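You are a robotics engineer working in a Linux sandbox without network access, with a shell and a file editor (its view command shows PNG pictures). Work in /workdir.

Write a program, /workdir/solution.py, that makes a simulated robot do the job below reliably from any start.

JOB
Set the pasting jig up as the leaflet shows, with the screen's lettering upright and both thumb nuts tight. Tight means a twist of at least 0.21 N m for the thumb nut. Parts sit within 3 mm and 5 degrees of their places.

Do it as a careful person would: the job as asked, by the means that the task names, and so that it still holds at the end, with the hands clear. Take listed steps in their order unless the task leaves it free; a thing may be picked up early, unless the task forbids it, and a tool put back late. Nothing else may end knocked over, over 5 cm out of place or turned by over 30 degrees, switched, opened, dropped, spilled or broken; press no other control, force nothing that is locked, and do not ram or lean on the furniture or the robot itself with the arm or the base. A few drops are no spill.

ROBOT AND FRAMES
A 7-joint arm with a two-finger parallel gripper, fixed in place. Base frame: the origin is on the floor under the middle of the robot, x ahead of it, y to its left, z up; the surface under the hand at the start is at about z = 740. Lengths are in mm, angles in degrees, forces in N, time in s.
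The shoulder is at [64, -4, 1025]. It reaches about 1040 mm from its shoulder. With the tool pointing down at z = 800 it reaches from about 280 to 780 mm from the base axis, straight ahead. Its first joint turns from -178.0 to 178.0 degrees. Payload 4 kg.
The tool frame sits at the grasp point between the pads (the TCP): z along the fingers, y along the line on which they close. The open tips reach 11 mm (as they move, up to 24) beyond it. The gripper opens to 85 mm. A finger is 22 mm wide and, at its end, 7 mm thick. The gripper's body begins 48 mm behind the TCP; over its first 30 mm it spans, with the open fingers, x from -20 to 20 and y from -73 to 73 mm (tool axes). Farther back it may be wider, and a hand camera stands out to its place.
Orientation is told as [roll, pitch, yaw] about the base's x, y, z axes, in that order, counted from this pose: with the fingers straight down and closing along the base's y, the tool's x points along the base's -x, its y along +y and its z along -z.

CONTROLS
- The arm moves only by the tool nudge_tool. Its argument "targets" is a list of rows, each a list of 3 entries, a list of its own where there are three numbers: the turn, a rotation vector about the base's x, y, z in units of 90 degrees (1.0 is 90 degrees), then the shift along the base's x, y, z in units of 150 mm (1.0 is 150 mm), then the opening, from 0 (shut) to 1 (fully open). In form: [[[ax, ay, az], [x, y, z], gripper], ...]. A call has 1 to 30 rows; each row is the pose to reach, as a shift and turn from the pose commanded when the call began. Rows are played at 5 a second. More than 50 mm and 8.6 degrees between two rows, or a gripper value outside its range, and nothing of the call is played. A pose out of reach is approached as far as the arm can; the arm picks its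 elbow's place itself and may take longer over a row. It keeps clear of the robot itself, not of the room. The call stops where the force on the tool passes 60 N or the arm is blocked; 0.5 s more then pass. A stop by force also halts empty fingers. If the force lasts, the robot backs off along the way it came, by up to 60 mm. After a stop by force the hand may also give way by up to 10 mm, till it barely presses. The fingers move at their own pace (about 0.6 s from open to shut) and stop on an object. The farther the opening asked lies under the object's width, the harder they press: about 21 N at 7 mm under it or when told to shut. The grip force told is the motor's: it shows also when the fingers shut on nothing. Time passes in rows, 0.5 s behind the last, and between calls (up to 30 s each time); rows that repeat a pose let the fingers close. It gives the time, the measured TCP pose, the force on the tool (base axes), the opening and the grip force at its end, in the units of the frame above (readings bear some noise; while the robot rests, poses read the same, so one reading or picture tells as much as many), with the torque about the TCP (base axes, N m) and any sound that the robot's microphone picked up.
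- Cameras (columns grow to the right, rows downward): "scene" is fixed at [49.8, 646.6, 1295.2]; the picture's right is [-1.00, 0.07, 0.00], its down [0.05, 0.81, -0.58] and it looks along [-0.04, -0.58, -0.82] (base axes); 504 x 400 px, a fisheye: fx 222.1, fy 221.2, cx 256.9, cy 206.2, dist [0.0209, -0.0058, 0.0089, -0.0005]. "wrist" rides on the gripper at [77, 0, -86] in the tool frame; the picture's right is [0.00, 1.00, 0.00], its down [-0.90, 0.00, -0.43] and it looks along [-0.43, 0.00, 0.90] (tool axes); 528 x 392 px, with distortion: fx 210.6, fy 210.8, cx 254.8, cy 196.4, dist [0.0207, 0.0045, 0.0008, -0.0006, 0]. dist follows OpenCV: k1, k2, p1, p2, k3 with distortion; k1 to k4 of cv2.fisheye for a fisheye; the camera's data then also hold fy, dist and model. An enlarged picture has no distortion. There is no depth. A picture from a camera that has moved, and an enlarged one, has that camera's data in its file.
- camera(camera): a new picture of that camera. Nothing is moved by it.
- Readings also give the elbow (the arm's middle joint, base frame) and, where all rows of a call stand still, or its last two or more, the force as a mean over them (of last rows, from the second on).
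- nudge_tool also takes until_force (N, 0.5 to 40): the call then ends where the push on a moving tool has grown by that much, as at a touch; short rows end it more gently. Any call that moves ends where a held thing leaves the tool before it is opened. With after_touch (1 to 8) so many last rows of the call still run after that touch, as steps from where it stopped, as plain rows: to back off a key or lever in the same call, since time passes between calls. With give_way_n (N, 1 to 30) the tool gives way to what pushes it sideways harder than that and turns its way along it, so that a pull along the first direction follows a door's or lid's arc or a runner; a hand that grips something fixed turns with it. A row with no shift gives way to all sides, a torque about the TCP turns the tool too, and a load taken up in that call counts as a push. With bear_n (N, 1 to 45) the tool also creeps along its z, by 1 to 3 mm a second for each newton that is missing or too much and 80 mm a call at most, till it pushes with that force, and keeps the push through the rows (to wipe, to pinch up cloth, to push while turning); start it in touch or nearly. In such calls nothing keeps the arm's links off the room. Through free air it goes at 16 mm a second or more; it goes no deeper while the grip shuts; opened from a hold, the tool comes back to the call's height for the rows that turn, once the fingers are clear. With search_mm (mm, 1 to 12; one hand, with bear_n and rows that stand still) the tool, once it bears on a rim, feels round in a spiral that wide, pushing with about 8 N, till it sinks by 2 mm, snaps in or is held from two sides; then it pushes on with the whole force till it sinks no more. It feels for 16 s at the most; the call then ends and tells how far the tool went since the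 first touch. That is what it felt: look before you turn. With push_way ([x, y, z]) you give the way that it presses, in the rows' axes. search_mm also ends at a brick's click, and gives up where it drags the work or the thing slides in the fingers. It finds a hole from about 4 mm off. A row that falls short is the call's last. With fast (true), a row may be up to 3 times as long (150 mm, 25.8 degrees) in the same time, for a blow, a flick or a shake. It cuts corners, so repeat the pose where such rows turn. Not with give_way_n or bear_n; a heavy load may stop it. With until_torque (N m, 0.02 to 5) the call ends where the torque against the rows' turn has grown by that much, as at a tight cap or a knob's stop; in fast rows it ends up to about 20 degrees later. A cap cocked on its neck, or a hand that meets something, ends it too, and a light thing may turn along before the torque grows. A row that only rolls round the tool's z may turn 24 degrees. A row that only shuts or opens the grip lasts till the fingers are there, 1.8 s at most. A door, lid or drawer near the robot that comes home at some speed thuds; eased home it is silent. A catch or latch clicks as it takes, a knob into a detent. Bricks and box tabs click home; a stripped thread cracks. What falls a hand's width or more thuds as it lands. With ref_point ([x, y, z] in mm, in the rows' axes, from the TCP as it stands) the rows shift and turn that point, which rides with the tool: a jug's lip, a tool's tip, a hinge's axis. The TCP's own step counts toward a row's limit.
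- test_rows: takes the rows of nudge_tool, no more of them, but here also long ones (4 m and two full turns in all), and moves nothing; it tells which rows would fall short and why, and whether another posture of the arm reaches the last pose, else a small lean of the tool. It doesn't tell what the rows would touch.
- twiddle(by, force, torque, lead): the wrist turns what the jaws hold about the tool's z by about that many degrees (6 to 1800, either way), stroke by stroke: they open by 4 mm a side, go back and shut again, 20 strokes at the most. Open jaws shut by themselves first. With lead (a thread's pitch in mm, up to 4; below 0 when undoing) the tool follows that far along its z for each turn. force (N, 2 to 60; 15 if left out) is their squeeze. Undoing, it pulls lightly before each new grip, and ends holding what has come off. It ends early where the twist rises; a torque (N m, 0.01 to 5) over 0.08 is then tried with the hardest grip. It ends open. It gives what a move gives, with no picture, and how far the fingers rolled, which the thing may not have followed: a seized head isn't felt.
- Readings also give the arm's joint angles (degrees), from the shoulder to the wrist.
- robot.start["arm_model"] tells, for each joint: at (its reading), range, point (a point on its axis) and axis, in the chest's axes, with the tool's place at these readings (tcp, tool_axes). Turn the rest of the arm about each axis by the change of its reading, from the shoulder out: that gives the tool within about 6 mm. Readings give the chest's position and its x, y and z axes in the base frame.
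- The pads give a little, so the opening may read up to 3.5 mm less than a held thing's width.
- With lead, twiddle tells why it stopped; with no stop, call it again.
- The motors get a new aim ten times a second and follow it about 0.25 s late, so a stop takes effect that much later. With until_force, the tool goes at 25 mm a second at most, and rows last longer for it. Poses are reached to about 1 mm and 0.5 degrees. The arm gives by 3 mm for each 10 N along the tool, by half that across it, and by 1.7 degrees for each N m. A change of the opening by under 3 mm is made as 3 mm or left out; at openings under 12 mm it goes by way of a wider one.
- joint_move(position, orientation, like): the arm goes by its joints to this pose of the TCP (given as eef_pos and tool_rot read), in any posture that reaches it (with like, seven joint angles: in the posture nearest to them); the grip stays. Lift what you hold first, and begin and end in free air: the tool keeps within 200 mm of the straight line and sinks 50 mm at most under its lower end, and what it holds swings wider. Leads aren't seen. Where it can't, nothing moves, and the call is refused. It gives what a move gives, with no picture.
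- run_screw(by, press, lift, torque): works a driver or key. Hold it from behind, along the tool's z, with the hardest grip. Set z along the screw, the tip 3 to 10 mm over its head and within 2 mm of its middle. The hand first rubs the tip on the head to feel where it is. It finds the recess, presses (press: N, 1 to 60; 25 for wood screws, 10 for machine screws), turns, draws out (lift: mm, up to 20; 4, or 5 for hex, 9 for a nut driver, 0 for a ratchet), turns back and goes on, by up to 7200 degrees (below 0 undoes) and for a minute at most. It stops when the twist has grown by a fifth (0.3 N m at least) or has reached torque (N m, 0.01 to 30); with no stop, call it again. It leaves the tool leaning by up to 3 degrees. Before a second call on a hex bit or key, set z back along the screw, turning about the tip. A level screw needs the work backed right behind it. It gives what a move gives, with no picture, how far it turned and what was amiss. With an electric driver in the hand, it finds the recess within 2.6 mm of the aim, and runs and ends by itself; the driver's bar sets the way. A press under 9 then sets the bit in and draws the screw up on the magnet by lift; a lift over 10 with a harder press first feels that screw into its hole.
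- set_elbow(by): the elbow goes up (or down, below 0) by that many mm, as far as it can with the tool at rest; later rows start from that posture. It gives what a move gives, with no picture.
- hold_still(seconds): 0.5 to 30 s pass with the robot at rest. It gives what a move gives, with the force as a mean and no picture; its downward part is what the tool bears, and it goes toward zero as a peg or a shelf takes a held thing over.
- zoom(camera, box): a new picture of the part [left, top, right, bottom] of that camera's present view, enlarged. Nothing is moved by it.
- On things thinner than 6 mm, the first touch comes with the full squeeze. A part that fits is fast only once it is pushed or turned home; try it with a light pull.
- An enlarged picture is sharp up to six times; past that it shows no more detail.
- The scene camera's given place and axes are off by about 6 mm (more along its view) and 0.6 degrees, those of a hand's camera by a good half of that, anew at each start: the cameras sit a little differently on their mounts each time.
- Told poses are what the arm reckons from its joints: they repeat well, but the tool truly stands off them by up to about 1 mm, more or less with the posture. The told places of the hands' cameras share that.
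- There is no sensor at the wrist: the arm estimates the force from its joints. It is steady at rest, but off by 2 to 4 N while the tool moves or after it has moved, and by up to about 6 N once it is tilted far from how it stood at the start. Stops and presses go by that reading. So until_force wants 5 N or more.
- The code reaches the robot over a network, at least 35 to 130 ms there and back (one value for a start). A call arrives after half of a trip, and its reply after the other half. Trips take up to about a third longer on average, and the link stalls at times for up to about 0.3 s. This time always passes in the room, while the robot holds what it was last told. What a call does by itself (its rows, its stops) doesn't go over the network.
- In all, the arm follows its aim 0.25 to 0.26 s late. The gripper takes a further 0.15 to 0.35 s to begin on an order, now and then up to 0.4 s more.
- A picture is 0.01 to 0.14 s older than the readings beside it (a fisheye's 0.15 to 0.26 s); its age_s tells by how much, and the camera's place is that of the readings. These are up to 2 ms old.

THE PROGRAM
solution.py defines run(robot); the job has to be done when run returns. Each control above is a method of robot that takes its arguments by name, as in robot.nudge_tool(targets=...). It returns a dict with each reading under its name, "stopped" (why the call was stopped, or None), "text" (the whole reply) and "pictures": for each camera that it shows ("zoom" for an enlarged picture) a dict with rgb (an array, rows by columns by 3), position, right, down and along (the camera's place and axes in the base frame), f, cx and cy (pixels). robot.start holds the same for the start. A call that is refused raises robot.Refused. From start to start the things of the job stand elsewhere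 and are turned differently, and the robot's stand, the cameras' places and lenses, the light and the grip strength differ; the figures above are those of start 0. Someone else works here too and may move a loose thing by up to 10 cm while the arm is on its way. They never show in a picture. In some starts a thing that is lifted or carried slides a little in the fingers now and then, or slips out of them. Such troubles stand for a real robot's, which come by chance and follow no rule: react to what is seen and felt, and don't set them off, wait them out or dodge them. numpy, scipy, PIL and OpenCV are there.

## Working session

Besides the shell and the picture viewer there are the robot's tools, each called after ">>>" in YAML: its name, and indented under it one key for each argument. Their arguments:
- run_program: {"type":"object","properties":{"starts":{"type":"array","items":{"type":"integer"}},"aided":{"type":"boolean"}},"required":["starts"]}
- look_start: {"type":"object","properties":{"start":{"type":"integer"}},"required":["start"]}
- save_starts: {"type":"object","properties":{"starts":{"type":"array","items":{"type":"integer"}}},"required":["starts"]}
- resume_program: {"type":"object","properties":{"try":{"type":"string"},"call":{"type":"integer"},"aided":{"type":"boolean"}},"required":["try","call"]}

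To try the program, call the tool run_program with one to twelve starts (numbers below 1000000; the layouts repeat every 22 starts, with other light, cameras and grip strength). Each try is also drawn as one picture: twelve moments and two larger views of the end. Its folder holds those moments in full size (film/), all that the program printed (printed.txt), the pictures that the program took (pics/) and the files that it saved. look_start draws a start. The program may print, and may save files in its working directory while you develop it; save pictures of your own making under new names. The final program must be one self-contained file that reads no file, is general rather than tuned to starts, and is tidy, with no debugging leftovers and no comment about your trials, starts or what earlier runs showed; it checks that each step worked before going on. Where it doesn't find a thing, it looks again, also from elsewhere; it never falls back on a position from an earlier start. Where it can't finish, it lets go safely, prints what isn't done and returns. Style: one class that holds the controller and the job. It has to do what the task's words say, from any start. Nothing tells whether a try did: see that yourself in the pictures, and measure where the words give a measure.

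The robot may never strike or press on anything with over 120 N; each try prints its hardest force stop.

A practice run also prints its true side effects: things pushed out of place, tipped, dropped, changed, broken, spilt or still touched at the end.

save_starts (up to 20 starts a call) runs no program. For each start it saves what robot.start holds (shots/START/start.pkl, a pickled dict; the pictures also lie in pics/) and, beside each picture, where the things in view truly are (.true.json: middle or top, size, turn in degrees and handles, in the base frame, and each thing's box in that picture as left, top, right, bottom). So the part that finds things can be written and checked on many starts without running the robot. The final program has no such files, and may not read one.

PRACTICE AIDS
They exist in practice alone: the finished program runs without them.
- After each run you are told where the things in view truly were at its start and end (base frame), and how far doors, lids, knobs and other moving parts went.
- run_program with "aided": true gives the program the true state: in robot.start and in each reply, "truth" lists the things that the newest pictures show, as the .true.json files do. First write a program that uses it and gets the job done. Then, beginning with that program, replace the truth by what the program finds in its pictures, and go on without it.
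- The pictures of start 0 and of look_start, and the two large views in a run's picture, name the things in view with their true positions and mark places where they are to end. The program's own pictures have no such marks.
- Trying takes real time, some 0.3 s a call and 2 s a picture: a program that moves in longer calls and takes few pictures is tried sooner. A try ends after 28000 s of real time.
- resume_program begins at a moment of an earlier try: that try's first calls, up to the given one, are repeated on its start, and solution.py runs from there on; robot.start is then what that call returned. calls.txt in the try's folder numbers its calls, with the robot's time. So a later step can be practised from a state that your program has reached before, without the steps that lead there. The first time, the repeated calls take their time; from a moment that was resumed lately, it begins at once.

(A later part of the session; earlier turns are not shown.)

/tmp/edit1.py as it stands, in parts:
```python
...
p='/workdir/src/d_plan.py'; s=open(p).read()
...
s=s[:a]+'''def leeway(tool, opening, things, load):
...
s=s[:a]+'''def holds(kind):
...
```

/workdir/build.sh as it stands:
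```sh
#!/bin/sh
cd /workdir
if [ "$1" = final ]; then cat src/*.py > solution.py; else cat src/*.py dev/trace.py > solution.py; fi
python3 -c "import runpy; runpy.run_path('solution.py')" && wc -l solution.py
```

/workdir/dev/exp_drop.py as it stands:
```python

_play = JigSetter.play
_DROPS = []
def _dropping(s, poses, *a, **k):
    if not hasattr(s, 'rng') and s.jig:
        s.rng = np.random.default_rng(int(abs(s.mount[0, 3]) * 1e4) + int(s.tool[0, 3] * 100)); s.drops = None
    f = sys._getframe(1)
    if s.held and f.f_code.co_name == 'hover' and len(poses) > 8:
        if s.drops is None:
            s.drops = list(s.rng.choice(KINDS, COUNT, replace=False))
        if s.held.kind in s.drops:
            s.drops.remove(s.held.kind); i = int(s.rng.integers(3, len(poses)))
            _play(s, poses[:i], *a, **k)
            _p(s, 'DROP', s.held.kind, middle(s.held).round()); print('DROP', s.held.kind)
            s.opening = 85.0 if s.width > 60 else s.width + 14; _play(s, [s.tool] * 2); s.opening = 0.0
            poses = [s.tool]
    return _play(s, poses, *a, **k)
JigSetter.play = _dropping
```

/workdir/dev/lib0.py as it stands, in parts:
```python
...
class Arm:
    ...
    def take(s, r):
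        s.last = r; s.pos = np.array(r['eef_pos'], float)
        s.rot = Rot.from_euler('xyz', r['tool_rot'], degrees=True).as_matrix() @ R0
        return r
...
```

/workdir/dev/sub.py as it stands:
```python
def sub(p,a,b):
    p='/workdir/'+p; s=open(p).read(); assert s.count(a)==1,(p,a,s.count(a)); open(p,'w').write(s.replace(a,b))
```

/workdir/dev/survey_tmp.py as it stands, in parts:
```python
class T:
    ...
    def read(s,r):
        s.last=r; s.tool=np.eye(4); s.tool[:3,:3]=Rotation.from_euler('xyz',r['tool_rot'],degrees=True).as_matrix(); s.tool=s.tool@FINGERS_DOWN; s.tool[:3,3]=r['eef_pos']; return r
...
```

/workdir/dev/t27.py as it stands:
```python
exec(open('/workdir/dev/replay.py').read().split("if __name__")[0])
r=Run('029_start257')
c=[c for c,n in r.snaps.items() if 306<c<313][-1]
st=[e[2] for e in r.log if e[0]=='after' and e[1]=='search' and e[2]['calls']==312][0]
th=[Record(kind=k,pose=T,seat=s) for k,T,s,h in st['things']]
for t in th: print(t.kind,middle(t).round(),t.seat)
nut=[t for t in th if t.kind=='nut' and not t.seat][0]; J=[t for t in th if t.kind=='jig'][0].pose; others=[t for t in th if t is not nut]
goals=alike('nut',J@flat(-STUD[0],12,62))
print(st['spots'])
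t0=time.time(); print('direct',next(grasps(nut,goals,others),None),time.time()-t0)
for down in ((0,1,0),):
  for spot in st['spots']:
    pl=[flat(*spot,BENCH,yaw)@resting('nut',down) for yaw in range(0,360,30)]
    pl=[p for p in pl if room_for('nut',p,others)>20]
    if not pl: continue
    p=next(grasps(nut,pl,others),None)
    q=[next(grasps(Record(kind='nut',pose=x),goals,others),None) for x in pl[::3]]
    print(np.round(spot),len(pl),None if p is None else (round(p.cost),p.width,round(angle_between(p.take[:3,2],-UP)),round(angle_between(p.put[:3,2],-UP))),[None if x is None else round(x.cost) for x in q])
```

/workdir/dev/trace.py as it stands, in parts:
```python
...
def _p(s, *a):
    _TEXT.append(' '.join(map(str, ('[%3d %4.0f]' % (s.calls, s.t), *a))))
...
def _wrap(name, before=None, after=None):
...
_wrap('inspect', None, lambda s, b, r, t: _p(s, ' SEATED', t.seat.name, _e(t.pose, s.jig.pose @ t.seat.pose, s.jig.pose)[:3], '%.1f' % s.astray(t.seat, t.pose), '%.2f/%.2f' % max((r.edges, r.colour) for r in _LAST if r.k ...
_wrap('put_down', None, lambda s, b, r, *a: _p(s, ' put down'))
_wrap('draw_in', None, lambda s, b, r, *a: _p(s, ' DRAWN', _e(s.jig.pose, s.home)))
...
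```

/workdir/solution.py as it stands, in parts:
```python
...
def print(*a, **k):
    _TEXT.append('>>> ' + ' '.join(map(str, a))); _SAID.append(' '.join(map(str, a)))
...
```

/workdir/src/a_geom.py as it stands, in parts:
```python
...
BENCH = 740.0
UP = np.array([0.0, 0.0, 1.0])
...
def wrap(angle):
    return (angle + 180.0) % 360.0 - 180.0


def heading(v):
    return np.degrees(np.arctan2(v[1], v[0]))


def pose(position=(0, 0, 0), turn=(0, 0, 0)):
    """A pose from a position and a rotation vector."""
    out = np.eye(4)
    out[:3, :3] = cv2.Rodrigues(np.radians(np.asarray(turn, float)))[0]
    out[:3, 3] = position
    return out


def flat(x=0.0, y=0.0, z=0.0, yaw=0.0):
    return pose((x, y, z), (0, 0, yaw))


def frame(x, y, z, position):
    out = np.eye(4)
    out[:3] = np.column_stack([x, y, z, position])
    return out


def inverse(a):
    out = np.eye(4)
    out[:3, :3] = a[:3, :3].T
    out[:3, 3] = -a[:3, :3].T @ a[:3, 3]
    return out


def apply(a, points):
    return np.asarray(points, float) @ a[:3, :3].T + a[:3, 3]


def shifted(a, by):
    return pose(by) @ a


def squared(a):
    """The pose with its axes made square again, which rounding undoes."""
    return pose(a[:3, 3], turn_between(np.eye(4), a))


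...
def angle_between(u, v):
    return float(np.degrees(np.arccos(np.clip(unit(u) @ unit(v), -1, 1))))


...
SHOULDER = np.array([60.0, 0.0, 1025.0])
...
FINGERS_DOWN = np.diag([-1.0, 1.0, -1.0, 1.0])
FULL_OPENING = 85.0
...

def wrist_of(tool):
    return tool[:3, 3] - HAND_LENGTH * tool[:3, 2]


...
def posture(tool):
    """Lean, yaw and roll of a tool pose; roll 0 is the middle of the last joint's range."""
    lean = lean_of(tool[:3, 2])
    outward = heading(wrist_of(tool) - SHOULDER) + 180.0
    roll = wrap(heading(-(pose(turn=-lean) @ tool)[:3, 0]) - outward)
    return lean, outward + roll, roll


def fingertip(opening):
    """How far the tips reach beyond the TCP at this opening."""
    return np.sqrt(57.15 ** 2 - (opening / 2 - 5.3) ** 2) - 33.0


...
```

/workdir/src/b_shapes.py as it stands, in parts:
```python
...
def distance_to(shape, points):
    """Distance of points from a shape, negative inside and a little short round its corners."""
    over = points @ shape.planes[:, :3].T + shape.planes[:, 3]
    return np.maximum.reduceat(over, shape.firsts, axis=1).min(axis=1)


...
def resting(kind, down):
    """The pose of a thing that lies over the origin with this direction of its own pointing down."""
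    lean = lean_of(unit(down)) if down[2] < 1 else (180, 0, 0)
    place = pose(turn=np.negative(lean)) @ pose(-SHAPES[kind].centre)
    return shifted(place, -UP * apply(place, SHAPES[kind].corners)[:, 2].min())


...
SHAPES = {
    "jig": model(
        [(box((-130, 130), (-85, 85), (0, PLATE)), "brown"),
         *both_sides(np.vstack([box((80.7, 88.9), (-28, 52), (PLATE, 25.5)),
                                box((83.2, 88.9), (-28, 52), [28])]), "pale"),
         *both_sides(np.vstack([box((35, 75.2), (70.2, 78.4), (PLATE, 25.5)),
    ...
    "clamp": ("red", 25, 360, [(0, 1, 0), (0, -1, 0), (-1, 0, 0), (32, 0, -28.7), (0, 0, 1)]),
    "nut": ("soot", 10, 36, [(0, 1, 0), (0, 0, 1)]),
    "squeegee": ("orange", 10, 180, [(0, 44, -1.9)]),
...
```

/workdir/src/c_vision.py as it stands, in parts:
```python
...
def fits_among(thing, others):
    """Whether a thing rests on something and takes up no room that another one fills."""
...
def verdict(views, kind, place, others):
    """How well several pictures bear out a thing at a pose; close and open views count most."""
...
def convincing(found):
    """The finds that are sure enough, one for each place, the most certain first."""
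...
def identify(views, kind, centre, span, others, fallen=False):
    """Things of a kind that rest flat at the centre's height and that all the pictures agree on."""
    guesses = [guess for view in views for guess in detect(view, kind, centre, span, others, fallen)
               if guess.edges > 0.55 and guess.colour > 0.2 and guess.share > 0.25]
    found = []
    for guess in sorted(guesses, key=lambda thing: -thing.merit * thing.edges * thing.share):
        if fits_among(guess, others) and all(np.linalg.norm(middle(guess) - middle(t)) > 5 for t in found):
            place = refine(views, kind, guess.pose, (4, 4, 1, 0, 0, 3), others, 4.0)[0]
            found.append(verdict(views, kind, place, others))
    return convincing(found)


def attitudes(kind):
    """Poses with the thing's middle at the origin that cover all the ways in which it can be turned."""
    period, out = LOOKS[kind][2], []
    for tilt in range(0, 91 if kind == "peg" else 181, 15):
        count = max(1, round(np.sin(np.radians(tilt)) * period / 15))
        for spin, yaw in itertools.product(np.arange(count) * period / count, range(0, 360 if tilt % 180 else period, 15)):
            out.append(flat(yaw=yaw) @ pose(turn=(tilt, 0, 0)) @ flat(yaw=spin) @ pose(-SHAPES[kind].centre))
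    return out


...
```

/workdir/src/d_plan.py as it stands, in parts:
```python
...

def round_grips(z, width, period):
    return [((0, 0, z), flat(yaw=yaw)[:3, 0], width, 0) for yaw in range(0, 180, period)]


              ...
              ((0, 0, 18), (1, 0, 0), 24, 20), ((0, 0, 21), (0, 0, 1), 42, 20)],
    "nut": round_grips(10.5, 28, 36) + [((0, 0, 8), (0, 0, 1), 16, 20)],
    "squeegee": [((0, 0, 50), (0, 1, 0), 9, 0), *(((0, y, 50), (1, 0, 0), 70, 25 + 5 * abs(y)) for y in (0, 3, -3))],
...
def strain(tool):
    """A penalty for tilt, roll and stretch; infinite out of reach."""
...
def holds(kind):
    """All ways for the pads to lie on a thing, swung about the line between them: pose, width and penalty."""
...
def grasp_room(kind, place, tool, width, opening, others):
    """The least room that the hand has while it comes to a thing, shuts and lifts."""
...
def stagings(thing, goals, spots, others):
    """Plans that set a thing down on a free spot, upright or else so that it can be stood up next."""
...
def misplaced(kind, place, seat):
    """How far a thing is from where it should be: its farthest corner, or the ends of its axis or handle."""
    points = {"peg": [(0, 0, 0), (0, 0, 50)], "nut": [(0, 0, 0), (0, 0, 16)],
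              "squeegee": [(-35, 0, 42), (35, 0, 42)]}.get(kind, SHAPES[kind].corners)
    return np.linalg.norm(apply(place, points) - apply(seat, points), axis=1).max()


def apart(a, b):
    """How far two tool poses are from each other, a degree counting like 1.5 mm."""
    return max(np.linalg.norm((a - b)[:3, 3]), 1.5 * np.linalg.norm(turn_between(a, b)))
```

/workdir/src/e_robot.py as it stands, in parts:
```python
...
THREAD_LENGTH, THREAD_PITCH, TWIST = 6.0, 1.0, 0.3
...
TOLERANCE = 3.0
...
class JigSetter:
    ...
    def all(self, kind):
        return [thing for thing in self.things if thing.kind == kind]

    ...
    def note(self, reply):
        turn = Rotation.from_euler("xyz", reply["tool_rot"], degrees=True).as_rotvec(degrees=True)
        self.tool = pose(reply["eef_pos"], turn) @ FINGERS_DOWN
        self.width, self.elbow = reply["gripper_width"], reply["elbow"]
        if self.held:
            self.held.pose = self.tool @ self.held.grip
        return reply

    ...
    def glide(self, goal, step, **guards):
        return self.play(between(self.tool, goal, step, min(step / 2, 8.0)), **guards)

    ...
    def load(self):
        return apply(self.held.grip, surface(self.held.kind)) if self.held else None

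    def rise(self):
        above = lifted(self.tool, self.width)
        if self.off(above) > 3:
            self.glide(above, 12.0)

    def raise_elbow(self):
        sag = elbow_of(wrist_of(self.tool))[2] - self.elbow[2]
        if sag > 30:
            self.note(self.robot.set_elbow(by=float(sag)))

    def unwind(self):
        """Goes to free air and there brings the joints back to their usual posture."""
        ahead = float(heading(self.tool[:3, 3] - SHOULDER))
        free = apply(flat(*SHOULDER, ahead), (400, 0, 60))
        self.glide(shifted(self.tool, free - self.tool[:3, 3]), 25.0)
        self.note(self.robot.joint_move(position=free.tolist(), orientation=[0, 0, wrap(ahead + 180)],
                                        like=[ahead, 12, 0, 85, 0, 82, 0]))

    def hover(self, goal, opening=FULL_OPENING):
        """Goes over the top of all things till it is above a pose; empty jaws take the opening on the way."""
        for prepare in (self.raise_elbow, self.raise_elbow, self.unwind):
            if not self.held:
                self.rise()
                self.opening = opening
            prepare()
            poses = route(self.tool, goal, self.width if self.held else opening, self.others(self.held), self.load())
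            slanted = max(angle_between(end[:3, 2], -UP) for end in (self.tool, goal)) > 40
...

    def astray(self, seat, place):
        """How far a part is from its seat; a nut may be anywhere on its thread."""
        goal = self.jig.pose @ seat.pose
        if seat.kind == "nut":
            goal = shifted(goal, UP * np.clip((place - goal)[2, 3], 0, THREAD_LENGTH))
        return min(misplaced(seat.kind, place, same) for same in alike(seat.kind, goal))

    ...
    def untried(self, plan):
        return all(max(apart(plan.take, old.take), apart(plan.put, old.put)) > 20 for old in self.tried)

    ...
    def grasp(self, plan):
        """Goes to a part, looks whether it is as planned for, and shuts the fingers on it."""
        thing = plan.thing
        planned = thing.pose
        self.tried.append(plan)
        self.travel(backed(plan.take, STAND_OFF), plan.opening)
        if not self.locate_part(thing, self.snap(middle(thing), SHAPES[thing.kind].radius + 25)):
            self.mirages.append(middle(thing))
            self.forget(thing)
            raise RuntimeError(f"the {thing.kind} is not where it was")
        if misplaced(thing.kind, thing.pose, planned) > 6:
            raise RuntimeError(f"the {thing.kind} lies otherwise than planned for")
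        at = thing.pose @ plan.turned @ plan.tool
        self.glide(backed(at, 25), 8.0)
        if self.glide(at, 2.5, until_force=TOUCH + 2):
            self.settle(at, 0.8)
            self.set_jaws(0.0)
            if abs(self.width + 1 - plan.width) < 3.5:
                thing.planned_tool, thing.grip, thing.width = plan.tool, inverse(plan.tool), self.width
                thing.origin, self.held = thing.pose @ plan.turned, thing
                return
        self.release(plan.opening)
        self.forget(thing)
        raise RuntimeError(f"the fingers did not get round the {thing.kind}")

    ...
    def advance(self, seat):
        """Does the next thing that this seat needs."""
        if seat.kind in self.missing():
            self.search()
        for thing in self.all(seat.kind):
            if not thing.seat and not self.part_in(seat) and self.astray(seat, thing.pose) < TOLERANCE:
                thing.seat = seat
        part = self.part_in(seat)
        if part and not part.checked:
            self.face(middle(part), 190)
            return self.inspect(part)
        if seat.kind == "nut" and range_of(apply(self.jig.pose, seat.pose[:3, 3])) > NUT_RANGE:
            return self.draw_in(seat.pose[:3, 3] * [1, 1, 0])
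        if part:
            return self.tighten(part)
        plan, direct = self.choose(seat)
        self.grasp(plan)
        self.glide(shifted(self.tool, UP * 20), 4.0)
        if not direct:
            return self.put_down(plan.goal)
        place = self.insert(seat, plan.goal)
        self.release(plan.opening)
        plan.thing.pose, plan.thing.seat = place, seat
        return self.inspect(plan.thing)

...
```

```bash
cd /workdir && grep -v "  jig\|  held\|  lower\|SEATED\|inserted\|grasped\|fingers rolled" runs/029_start243/trace.txt | cut -c1-220 | sed -n 22,90p
```

```text
[158  232] PLAN right toe clamp direct cost 0 w 22 tilt 0 roll 36/-52 tilt2 0
[161  238]   part clamp True [-0.13 -0.8  -0.36  0.12 -0.04 -0.47] 0.92/0.88/1.00 0.92/0.88/1.00
[166  247] DROP clamp [639. 238. 831.]
>>> DROP clamp
[168  250]    failed insert 
>>> the clamp slipped out of the fingers
[174  258] near [639. 238. 831.] [('clamp', [736.0, 301.0, 771.0], 152)] missing []
[174  258] search [('clamp', [736.0, 301.0, 771.0], 152)] missing []
[175  258] PLAN right toe clamp direct cost 0 w 22 tilt 0 roll 39/-52 tilt2 0
[178  294]   part clamp True [-0.24 -0.84 -0.48  0.07 -0.   -0.04] 0.92/0.86/1.00 0.92/0.86/1.00
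[199  322] PLAN left toe clamp STAGED cost 98 w 24 tilt 56 roll 74/-54 tilt2 40
[210  351]   part clamp True [ 1.29 -1.16 -0.55  0.16 -0.17 -0.37] 1.00/0.93/1.00 1.00/0.93/1.00
[228  379]  put down
[229  379] PLAN left toe clamp direct cost 102 w 53 tilt 20 roll -25/46 tilt2 70
[233  388]   part clamp True [-1.35 -0.52 -0.7  -0.16  0.19  0.37] 0.99/0.32/1.00 0.99/0.32/1.00
[262  424] PLAN right thumb nut direct cost 10 w 28 tilt 5 roll 11/-35 tilt2 5
[270  436]   part nut True [ 0.46 -0.44 -0.43  0.04  0.01 -3.97] 0.96/0.64/1.00 0.96/0.58/1.00
[275  446] DROP nut [729.  34. 837.]
>>> DROP nut
[277  449]    failed insert 
>>> the nut slipped out of the fingers
[278  450]    ~ out of reach, approached as far as the arm can: row 1 F [0.7, 3.1, -1.3] w 0.0
[285  463]    ~ out of reach, approached as far as the arm can: row 7 (row 7: joint 7 at its end (1 is at the shoulder); short by 7.0 mm and 3.0 degrees) F [-0.1, 1.0, -0.6] w 85.2
[286  464]    ~ out of reach, approached as far as the arm can: row 1 F [-0.8, 0.5, -0.7] w 85.2
[287  465]    ~ out of reach, approached as far as the arm can: row 3 (row 3: joint 7 at its end (1 is at the shoulder); short by 11.0 mm and 5.0 degrees) F [-1.1, 0.7, -0.8] w 85.2
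>>> it found no way there; nothing moved
[289  470]    ~ out of reach, approached as far as the arm can: row 1 F [0.4, 0.9, -0.2] w 85.2
[295  480]    ~ out of reach, approached as far as the arm can: row 7 (row 7: joint 7 at its end (1 is at the shoulder); short by 8.0 mm and 4.0 degrees) F [-0.9, 1.0, -1.0] w 85.2
[296  481]    ~ out of reach, approached as far as the arm can: row 1 F [-0.9, 1.2, -1.2] w 85.2
[297  482]    ~ out of reach, approached as far as the arm can: row 3 (row 3: joint 7 at its end (1 is at the shoulder); short by 11.0 mm and 5.0 degrees) F [-1.3, 1.3, 0.6] w 85.2
[301  502] near [729.  34. 837.] [('nut', [819.0, 48.0, 754.0], 90)] missing []
[301  502] search [('nut', [819.0, 48.0, 754.0], 90)] missing []
[301  502]    failed choose 
>>> the hand cannot take the nut where it lies
[307  541] near [821.  73. 748.] [('nut', [822.0, 75.0, 748.0], 0)] missing []
[307  541] search [('nut', [822.0, 75.0, 748.0], 0)] missing []
[308  541] PLAN right thumb nut direct cost 103 w 28 tilt 35 roll 82/-45 tilt2 35
[312  565]   part nut True [ 0.01 -0.16 -0.01  0.13 -0.04 -1.25] 0.99/0.88/1.00 0.99/0.88/1.00
[397  828] PLAN left thumb nut STAGED cost 37 w 16 tilt 15 roll 8/9 tilt2 15
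[400  852]   part nut True [-0.42 -0.2  -0.08 -3.44 17.67  0.51] 0.97/0.30/1.00 0.99/0.39/1.00
[401  854]    ~ out of reach, approached as far as the arm can: row 4 (row 4: joint 4 at its end (1 is at the shoulder); short by 6.0 mm and 4.0 degrees) F [0.9, 1.3, -0.6] w 30.4
[402  855]    ~ out of reach, approached as far as the arm can: row 3 (row 3: joint 4 at its end (1 is at the shoulder); short by 4.0 mm and 1.0 degrees) F [0.5, 1.4, 0.5] w 30.4
[403  856]    ~ out of reach, approached as far as the arm can: row 2 (row 2: joint 4 at its end (1 is at the shoulder); short by 6.0 mm and 2.0 degrees) F [-0.3, 0.6, 0.6] w 30.4
[404  857]    ~ out of reach, approached as far as the arm can: row 1 (row 1: joint 4 at its end (1 is at the shoulder); short by 3.0 mm and 1.0 degrees) F [-1.1, 0.5, 1.3] w 30.4
[405  858]    ~ out of reach, approached as far as the arm can: row 1 (row 1: joint 4 at its end (1 is at the shoulder); short by 3.0 mm and 1.0 degrees) F [-0.8, 1.4, 0.8] w 30.4
[409  864]    failed grasp 0.97/0.30/1.00 0.99/0.39/1.00
>>> the fingers did not get round the nut
[410  865]    ~ out of reach, approached as far as the arm can: row 2 (row 2: joint 4 at its end (1 is at the shoulder); short by 9.0 mm and 0.0 degrees) F [-0.3, 1.3, 1.0] w 30.0
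[416  874] near [818.  48. 754.] [('nut', [818.0, 48.0, 754.0], 90)] missing []
[416  874] search [('nut', [818.0, 48.0, 754.0], 90)] missing []
[417  874] PLAN left thumb nut STAGED cost 37 w 16 tilt 15 roll 9/44 tilt2 15
[420  910]   part nut True [-0.18 -0.08  0.09 -3.55 17.65 -0.15] 0.99/0.29/1.00 0.99/0.30/1.00
[421  911]    ~ out of reach, approached as far as the arm can: row 4 (row 4: joint 4 at its end (1 is at the shoulder); short by 6.0 mm and 4.0 degrees) F [-0.6, 1.7, 0.1] w 30.4
[422  912]    ~ out of reach, approached as far as the arm can: row 3 (row 3: joint 4 at its end (1 is at the shoulder); short by 4.0 mm and 1.0 degrees) F [-0.2, 1.3, -0.1] w 30.4
[423  914]    ~ out of reach, approached as far as the arm can: row 1 (row 1: joint 4 at its end (1 is at the shoulder); short by 4.0 mm and 1.0 degrees) F [0.1, -0.1, -0.4] w 30.4
[424  914]    ~ out of reach, approached as far as the arm can: row 1 (row 1: joint 4 at its end (1 is at the shoulder); short by 3.0 mm and 1.0 degrees) F [0.7, 1.0, 0.0] w 30.4
[425  915]    ~ out of reach, approached as far as the arm can: row 1 (row 1: joint 4 at its end (1 is at the shoulder); short by 3.0 mm and 1.0 degrees) F [0.4, 2.7, -0.9] w 30.4
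[429  921]    failed grasp 0.99/0.29/1.00 0.99/0.30/1.00
>>> the fingers did not get round the nut
[430  922]    ~ out of reach, approached as far as the arm can: row 2 (row 2: joint 4 at its end (1 is at the shoulder); short by 8.0 mm and 0.0 degrees) F [-0.2, 1.4, -0.4] w 30.0
[436  930] near [818.  48. 754.] [('nut', [818.0, 48.0, 754.0], 90)] missing []
[436  930] search [('nut', [818.0, 48.0, 754.0], 90)] missing []
[437  930] PLAN left thumb nut STAGED cost 37 w 16 tilt 15 roll 9/-60 tilt2 15
[440  966]   part nut True [-0.09 -0.25  0.01 -3.62 17.63 -0.46] 1.00/0.40/1.00 1.00/0.40/1.00
[441  968]    ~ out of reach, approached as far as the arm can: row 4 (row 4: joint 4 at its end (1 is at the shoulder); short by 6.0 mm and 4.0 degrees) F [0.0, 1.1, 0.7] w 29.6
[442  969]    ~ out of reach, approached as far as the arm can: row 3 (row 3: joint 4 at its end (1 is at the shoulder); short by 4.0 mm and 1.0 degrees) F [0.0, 1.6, -0.1] w 29.6
[443  970]    ~ out of reach, approached as far as the arm can: row 2 (row 2: joint 4 at its end (1 is at the shoulder); short by 6.0 mm and 2.0 degrees) F [-0.8, 2.6, -1.2] w 29.6
[444  971]    ~ out of reach, approached as far as the arm can: row 1 (row 1: joint 4 at its end (1 is at the shoulder); short by 3.0 mm and 1.0 degrees) F [-0.2, 1.9, -1.4] w 29.6
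[445  972]    ~ out of reach, approached as far as the arm can: row 1 (row 1: joint 4 at its end (1 is at the shoulder); short by 3.0 mm and 1.0 degrees) F [-1.1, 1.3, -0.7] w 29.6
```

```bash
cd /workdir && cp -r src /tmp/src_before_030 && python3 - <<'EOF'
exec(open('dev/sub.py').read())
sub('src/c_vision.py','''    for tilt in range(0, 91 if kind == "peg" else 181, 15):''','''    for tilt in range(0, {"chalkboard": 60, "screen": 60, "peg": 90}.get(kind, 180) + 1, 15):''')
sub('src/c_vision.py','''            found.append(verdict(views, kind, place, others))
    return convincing(found)


def attitudes''','''            found.append(verdict(views, kind, place, others))
    return convincing(thing for thing in found if fits_among(thing, others))


def attitudes''')
sub('src/d_plan.py','''    "nut": round_grips(10.5, 28, 36) + [((0, 0, 8), (0, 0, 1), 16, 20)],''','''    "nut": round_grips(10.5, 28, 36) + round_grips(7, 28, 36, 40) + [((0, 0, 8), (0, 0, 1), 16, 20)],''')
sub('src/d_plan.py','''def round_grips(z, width, period):
    return [((0, 0, z), flat(yaw=yaw)[:3, 0], width, 0) for yaw in range(0, 180, period)]''','''def round_grips(z, width, period, penalty=0):
    return [((0, 0, z), flat(yaw=yaw)[:3, 0], width, penalty) for yaw in range(0, 180, period)]''')
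sub('src/a_geom.py','''def wrist_of(tool):''','''def tool_at(arm, joints):
    """The tool's pose at these joint angles, in the chest's axes, by the robot's model of its arm."""
    tool = frame(*arm["tool_axes"], arm["tcp"])
    for point, axis, change in reversed(list(zip(arm["point"], arm["axis"], np.subtract(joints, arm["at"])))):
        tool = pose(point, change * np.array(axis)) @ pose(np.negative(point)) @ tool
    return tool


def wrist_of(tool):''')
sub('src/e_robot.py','''        self.width, self.elbow = reply["gripper_width"], reply["elbow"]''','''        self.width, self.elbow, self.joints = reply["gripper_width"], reply["elbow"], reply["joint angles"]''')
sub('src/e_robot.py','''    def unwind(self):
        """Goes to free air and there brings the joints back to their usual posture."""
        ahead = float(heading(self.tool[:3, 3] - SHOULDER))
        free = apply(flat(*SHOULDER, ahead), (400, 0, 60))
        self.glide(shifted(self.tool, free - self.tool[:3, 3]), 25.0)
        self.note(self.robot.joint_move(position=free.tolist(), orientation=[0, 0, wrap(ahead + 180)],
                                        like=[ahead, 12, 0, 85, 0, 82, 0]))

    def hover(self, goal, opening=FULL_OPENING):
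        """Goes over the top of all things till it is above a pose; empty jaws take the opening on the way."""
        for prepare in (self.raise_elbow, self.raise_elbow, self.unwind):
            if not self.held:
                self.rise()
                self.opening = opening
            prepare()
''','''    def flipped(self):
        """Whether the wrist has turned over, which takes the middle of its range of roll away."""
        return abs(self.joints[4]) > 90 and self.joints[5] < 0

    def unwind(self):
        """Goes to free air and there brings the joints back to their usual posture, a part of the way at a time."""
        start, ahead = self.robot.start, heading(self.tool[:3, 3] - SHOULDER)
        chest = frame(*start["chest axes"], start["chest position"])
        self.glide(shifted(self.tool, apply(flat(*SHOULDER, ahead), (340, 0, 260)) - wrist_of(self.tool)), 25.0)
        for joints in np.linspace(self.joints, (ahead, 10, 0, 110, 0, 60, 0), 5)[1:]:
            tool = squared(chest @ tool_at(start["arm_model"], joints))
            turn = Rotation.from_matrix((tool @ FINGERS_DOWN)[:3, :3]).as_euler("xyz", degrees=True)
            self.note(self.robot.joint_move(position=tool[:3, 3].tolist(), orientation=turn.tolist(), like=joints.tolist()))

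    def hover(self, goal, opening=FULL_OPENING):
        """Goes over the top of all things till it is above a pose; empty jaws take the opening on the way."""
        for stuck in (False, False, True):
            if not self.held:
                self.rise()
                self.opening = opening
            if stuck or (self.flipped() and not self.held):
                self.unwind()
            self.raise_elbow()
''')
sub('src/e_robot.py','''        return all(max(apart(plan.take, old.take), apart(plan.put, old.put)) > 20 for old in self.tried)''','''        return all(apart(plan.take, old.take) > 20 or (old.gripped and apart(plan.put, old.put) > 20)
                   for old in self.tried)''')
sub('src/e_robot.py','''        thing = plan.thing
        planned = thing.pose
        self.tried.append(plan)''','''        thing, planned, plan.gripped = plan.thing, plan.thing.pose, False
        self.tried.append(plan)''')
sub('src/e_robot.py','''        if misplaced(thing.kind, thing.pose, planned) > 6:
            raise RuntimeError(f"the {thing.kind} lies otherwise than planned for")
        at = thing.pose @ plan.turned @ plan.tool
''','''        at = thing.pose @ plan.turned @ plan.tool
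        if misplaced(thing.kind, thing.pose, planned) > 6 or angle_between(at[:3, 2], plan.take[:3, 2]) > 8:
            raise RuntimeError(f"the {thing.kind} lies otherwise than planned for")
''')
sub('src/e_robot.py','''                thing.origin, self.held = thing.pose @ plan.turned, thing
''','''                thing.origin, self.held, plan.gripped = thing.pose @ plan.turned, thing, True
''')
sub('src/e_robot.py','''    def astray(self, seat, place):
        """How far a part is from its seat; a nut may be anywhere on its thread."""
        goal = self.jig.pose @ seat.pose
        if seat.kind == "nut":
            goal = shifted(goal, UP * np.clip((place - goal)[2, 3], 0, THREAD_LENGTH))''','''    def astray(self, seat, place, lowest=0.0):
        """How far a part is from its seat; a nut may be anywhere on its thread, down to the lowest height."""
        goal = self.jig.pose @ seat.pose
        if seat.kind == "nut":
            goal = shifted(goal, UP * np.clip((place - goal)[2, 3], lowest, THREAD_LENGTH))''')
sub('src/e_robot.py','''self.astray(seat, thing.pose) < TOLERANCE:
                thing.seat = seat''','''self.astray(seat, thing.pose, -8.0) < TOLERANCE:
                thing.seat = seat''')
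EOF
./build.sh && export OMP_NUM_THREADS=1 && python3 dev/t27.py | tail -9
python3 - <<'EOF'
import pickle,runpy,numpy as np
g=runpy.run_path('/workdir/solution.py'); s=pickle.load(open('/workdir/shots/0/start.pkl','rb'))
np.set_printoptions(precision=2,suppress=True)
chest=g['frame'](*s['chest axes'],s['chest position'])
print(chest@g['tool_at'](s['arm_model'],(30,10,0,110,0,60,0)))
E=[r for r in pickle.load(open('/workdir/runs/029_start261/elbow.pkl','rb')) if len(r)==18]
print(max(np.linalg.norm((chest@g['tool_at'](s['arm_model'],r[11:]))[:3,3]-r[8:11]) for r in E))
for r in E:
    if r[0] in (260,295,383):
        print(r[0])
        for q in np.linspace(r[11:],(20,10,0,110,0,60,0),9): print(q,(chest@g['tool_at'](s['arm_model'],q))[:3,3])
EOF
```

```text
1771 solution.py
direct None 0.23221969604492188
[455. 371.] 12 None [77, 67, 67, 75]
[230. 370.] 12 None [75, 72, 75, 75]
[ 68. 509.] 12 None [75, 76, 70, 76]
[  2. 609.] 12 None [85, 76, 67, 75]
[573. 433.] 12 None [None, 67, 67, None]
[576. 360.] 12 None [79, 67, 68, 87]
[174. 641.] 12 None [None, 73, 67, 77]
[121. 458.] 12 None [75, 76, 73, 75]
[[  0.87   0.5   -0.   358.39]
 [  0.5   -0.87  -0.   173.63]
 [ -0.     0.    -1.   972.71]
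 [  0.     0.     0.     1.  ]]
1.7064759046794646
383
[ -29.3   81.7  -97.7   45.7  -90.6 -101.1  175.2] [ 710.86 -124.93  850.25]
[-23.14  72.74 -85.49  53.74 -79.27 -80.96 153.3 ] [830.27 -86.35 934.14]
[-16.98  63.78 -73.28  61.78 -67.95 -60.82 131.4 ] [ 904.76   20.17 1050.34]
[-10.81  54.81 -61.06  69.81 -56.62 -40.69 109.5 ] [ 903.49  174.79 1137.08]
[ -4.65  45.85 -48.85  77.85 -45.3  -20.55  87.6 ] [ 832.32  316.6  1153.  ]
[  1.51  36.89 -36.64  85.89 -33.97  -0.41  65.7 ] [ 724.44  386.25 1103.63]
[  7.67  27.92 -24.42  93.92 -22.65  19.72  43.8 ] [ 610.89  360.4  1030.82]
[ 13.84  18.96 -12.21 101.96 -11.33  39.86  21.9 ] [500.4  257.35 979.79]
[ 20.  10.   0. 110.   0.  60.   0.] [384.03 119.18 972.71]
```

```bash
cd /workdir && export OMP_NUM_THREADS=1 && python3 - <<'EOF'
exec(open('dev/sub.py').read())
sub('src/e_robot.py','''    def flipped(self):
        """Whether the wrist has turned over, which takes the middle of its range of roll away."""
        return abs(self.joints[4]) > 90 and self.joints[5] < 0
''','''    def flipped(self):
        """Whether the wrist has turned over, as it may at a strong slant; it then has another range of roll."""
        return abs(self.joints[4]) > 90 or self.joints[5] < 0
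''')
EOF
./build.sh; cat > dev/t28.py <<'EOF'
exec(open('/workdir/dev/t27.py').read().split("t0=time")[0].replace("print(","(lambda *a:0)("))
print(nut.pose.round(2))
pl=[flat(455,371,BENCH,yaw)@resting('nut',(0,1,0)) for yaw in range(0,360,30)]
rows=[]
for grip,width,pen in holds('nut'):
    for sink,aside in itertools.product((6.5,5,3.5),(0,6,-6)):
        tool=grip@pose((aside,0,sink-fingertip(width)))
        if not np.isfinite(strain(nut.pose@tool)): continue
        best=min(pl,key=lambda p:strain(p@tool))
        if not np.isfinite(strain(best@tool)): continue
        a=grasp_room('nut',nut.pose,tool,width,width+8,others); b=grasp_room('nut',best,tool,width,width+8,others)
        rows.append((round(min(a,b),1),round(a,1),round(b,1),width,grip[2,3],sink,aside,round(angle_between((nut.pose@tool)[:3,2],-UP)),round(angle_between((best@tool)[:3,2],-UP))))
for r in sorted(rows,reverse=True)[:15]: print(r)
EOF
python3 dev/t28.py
```

```text
1771 solution.py
[[  1.     0.03  -0.   548.7 ]
 [  0.03  -1.     0.   531.76]
 [  0.    -0.    -1.   755.93]
 [  0.     0.     0.     1.  ]]
(-31.0, -31.0, -20.4, 28, np.float64(7.0), 3.5, 6, 55, 75)
(-31.8, -31.8, -20.8, 28, np.float64(7.0), 5, 6, 55, 75)
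(-32.7, -32.7, -17.9, 28, np.float64(7.0), 6.5, 6, 75, 73)
(-32.7, -32.7, -21.2, 28, np.float64(7.0), 6.5, 6, 55, 75)
(-32.8, -32.8, -16.5, 28, np.float64(7.0), 3.5, -6, 70, 73)
(-33.0, -33.0, -17.5, 28, np.float64(7.0), 5, 6, 75, 73)
(-33.3, -33.3, -16.9, 28, np.float64(7.0), 5, -6, 70, 73)
(-33.4, -33.4, -17.1, 28, np.float64(7.0), 3.5, 6, 75, 73)
(-33.5, -33.5, -18.0, 28, np.float64(10.5), 6.5, 0, 70, 73)
(-33.8, -33.8, -17.4, 28, np.float64(7.0), 6.5, -6, 70, 73)
(-34.0, -34.0, -17.6, 28, np.float64(10.5), 5, 0, 70, 73)
(-34.5, -34.5, -17.1, 28, np.float64(10.5), 3.5, 0, 70, 73)
(-34.5, -34.5, -20.4, 28, np.float64(10.5), 3.5, 6, 55, 75)
(-35.2, -35.2, -17.1, 28, np.float64(10.5), 3.5, 6, 75, 73)
(-35.3, -35.3, -20.8, 28, np.float64(10.5), 5, 6, 55, 75)
```

```bash
cd /workdir && export OMP_NUM_THREADS=1 && cat >> dev/t28.py <<'EOF'
print(len(rows), sorted(set((r[-2],r[-1]) for r in rows)))
for r in sorted(rows,key=lambda r:r[-2])[:8]: print(r)
for o in others: print(o.kind, distance_to(SHAPES[o.kind],apply(inverse(o.pose),[[549,532,760],[549,480,800],[549,580,800]])))
EOF
python3 dev/t28.py | tail -22
```

```text
(-35.2, -35.2, -17.1, 28, np.float64(10.5), 3.5, 6, 75, 73)
(-35.3, -35.3, -20.8, 28, np.float64(10.5), 5, 6, 55, 75)
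180 [(55, 75), (60, 74), (65, 74), (70, 73), (75, 73)]
(-41.1, -41.1, -20.1, 28, np.float64(10.5), 6.5, 0, 55, 75)
(-36.2, -36.2, -21.2, 28, np.float64(10.5), 6.5, 6, 55, 75)
(-41.5, -41.5, -19.0, 28, np.float64(10.5), 6.5, -6, 55, 75)
(-40.2, -40.2, -19.7, 28, np.float64(10.5), 5, 0, 55, 75)
(-35.3, -35.3, -20.8, 28, np.float64(10.5), 5, 6, 55, 75)
(-41.7, -41.7, -18.7, 28, np.float64(10.5), 5, -6, 55, 75)
(-39.4, -39.4, -19.4, 28, np.float64(10.5), 3.5, 0, 55, 75)
(-34.5, -34.5, -20.4, 28, np.float64(10.5), 3.5, 6, 55, 75)
jig [63.02 63.09 62.93]
leaflet [180.32 245.14 157.81]
screen [123.44 123.35 123.48]
holder [ 85.8  126.96  52.68]
squeegee [105.3  146.46  67.31]
clamp [79.26 79.26 78.52]
nut [ 82.05 109.    78.11]
peg [142.63 140.93 159.61]
peg [232.03 230.9  242.87]
chalkboard [112.25 112.06 112.42]
clamp [253.76 254.12 253.96]
```

```bash
cd /workdir && export OMP_NUM_THREADS=1 && python3 - <<'EOF'
exec(open('dev/sub.py').read())
sub('src/b_shapes.py','''"nut": ("soot", 10, 36, [(0, 1, 0), (0, 0, 1)]),''','''"nut": ("soot", 10, 36, [(0, 1, 0), (0, -1, 0), (0, 0, 1)]),''')
EOF
./build.sh; cat > dev/t28.py <<'EOF'
exec(open('/workdir/dev/t27.py').read().split("t0=time")[0].replace("print(","(lambda *a:0)("))
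t0=time.time(); p=next(stagings(nut,goals,st['spots'],others),None)
print(time.time()-t0, None if p is None else (round(p.cost),p.width,round(angle_between(p.take[:3,2],-UP)),round(angle_between(p.put[:3,2],-UP)),p.goal.round(2)))
EOF
python3 dev/t28.py; (timeout 500 python3 dev/t24.py nut 1 16 > /tmp/a.txt &) ; timeout 500 python3 dev/t24.py nut 2 16; sleep 5; cat /tmp/a.txt
```

```text
1771 solution.py
82.12448906898499 (117, 28, 60, 30, array([[ -0.5 ,   0.  ,  -0.87, 461.52],
       [ -0.87,  -0.  ,   0.5 , 367.4 ],
       [  0.  ,   1.  ,   0.  , 753.87],
       [  0.  ,   0.  ,   0.  ,   1.  ]]))
8 (0, 1, 0) [560. 459.] range 678 1s  direct(c89 w28 t14/75)
18 (0, 1, 0) [ 346. -385.] range 479 30s  staged(c33 w16 t0/0) direct(c73 w28 t24/65)
15 (0, -1, 0) [365. 435.] range 531 1s  direct(c73 w28 t44/45)
11 (0, 1, 0) [562. 501.] range 709 193s  NONE
9 (0, -1, 0) [571. 438.] range 673 1s  direct(c73 w28 t54/35)
1 [-0. -0. -1.] [744.   3.] range 684 1s  direct(c6 w28 t0/0)
3 [-0. -0. -1.] [638.  10.] range 577 1s  direct(c5 w28 t0/0)
12 [-0. -0. -1.] [ 570. -483.] range 702 1s  direct(c10 w28 t4/4)
5 (0, -1, 0) [430. 498.] range 620 1s  direct(c79 w28 t59/30)
7 (0, 1, 0) [312. 318.] range 405 1s  direct(c73 w28 t25/65)
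16 [-0. -0. -1.] [663. 546.] range 813 0s  direct(c48 w28 t19/19)
17 (0, -1, 0) [543. 762.] range 902 136s  NONE
19 (0, -1, 0) [504. -77.] range 450 1s  direct(c79 w28 t25/64)
9 (0, 0, 1) [576. 518.] range 731 24s  staged(c136 w28 t19/70) direct(c73 w28 t24/65)
17 [-0. -0. -1.] [642. 497.] range 765 0s  direct(c27 w28 t14/14)
8 [-0. -0. -1.] [145. 614.] range 619 1s  direct(c5 w28 t0/0)
0.875
0 (0, 0, 1) [505. 388.] range 590 25s  staged(c116 w28 t59/30) direct(c72 w28 t44/45)
10 (0, 0, 1) [574. 581.] range 776 185s  NONE
8 [-0. -0. -1.] [404. 469.] range 581 1s  direct(c5 w28 t0/0)
18 (0, -1, 0) [ 459. -578.] range 702 87s  staged(c6 w28 t4/4) direct(c73 w28 t24/65)
21 (0, 0, 1) [346. 346.] range 449 19s  staged(c127 w28 t14/74) direct(c75 w28 t24/65)
16 (0, 1, 0) [632. 581.] range 815 15s  staged(c38 w28 t24/24) direct(c73 w28 t24/65)
9 (0, -1, 0) [638. 286.] range 644 1s  direct(c67 w28 t54/35)
7 [-0. -0. -1.] [545. 529.] range 717 1s  direct(c12 w28 t4/4)
5 (0, 1, 0) [529. 530.] range 707 22s  staged(c10 w28 t4/4) direct(c76 w28 t19/70)
1 [-0. -0. -1.] [809.  77.] range 753 0s  direct(c25 w28 t9/9)
```

```bash
cd /workdir && tail -3 runs/029_start261/solution.py && python3 - <<'EOF'
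exec(open('dev/sub.py').read())
sub('dev/trace.py',"_wrap('put_down',","_wrap('unwind', lambda s: s.joints, lambda s, b, r: _p(s, ' UNWOUND', b, s.joints))\n_wrap('put_down',")
EOF
./build.sh; cat dev/exp_drop.py >> solution.py; tail -1 runs/029_start261/solution.py >> solution.py
```

```text
    return _play(s, poses, *a, **k)
JigSetter.play = _dropping
KINDS, COUNT = ['chalkboard','peg','screen','clamp','nut','squeegee'], 3
1772 solution.py
```

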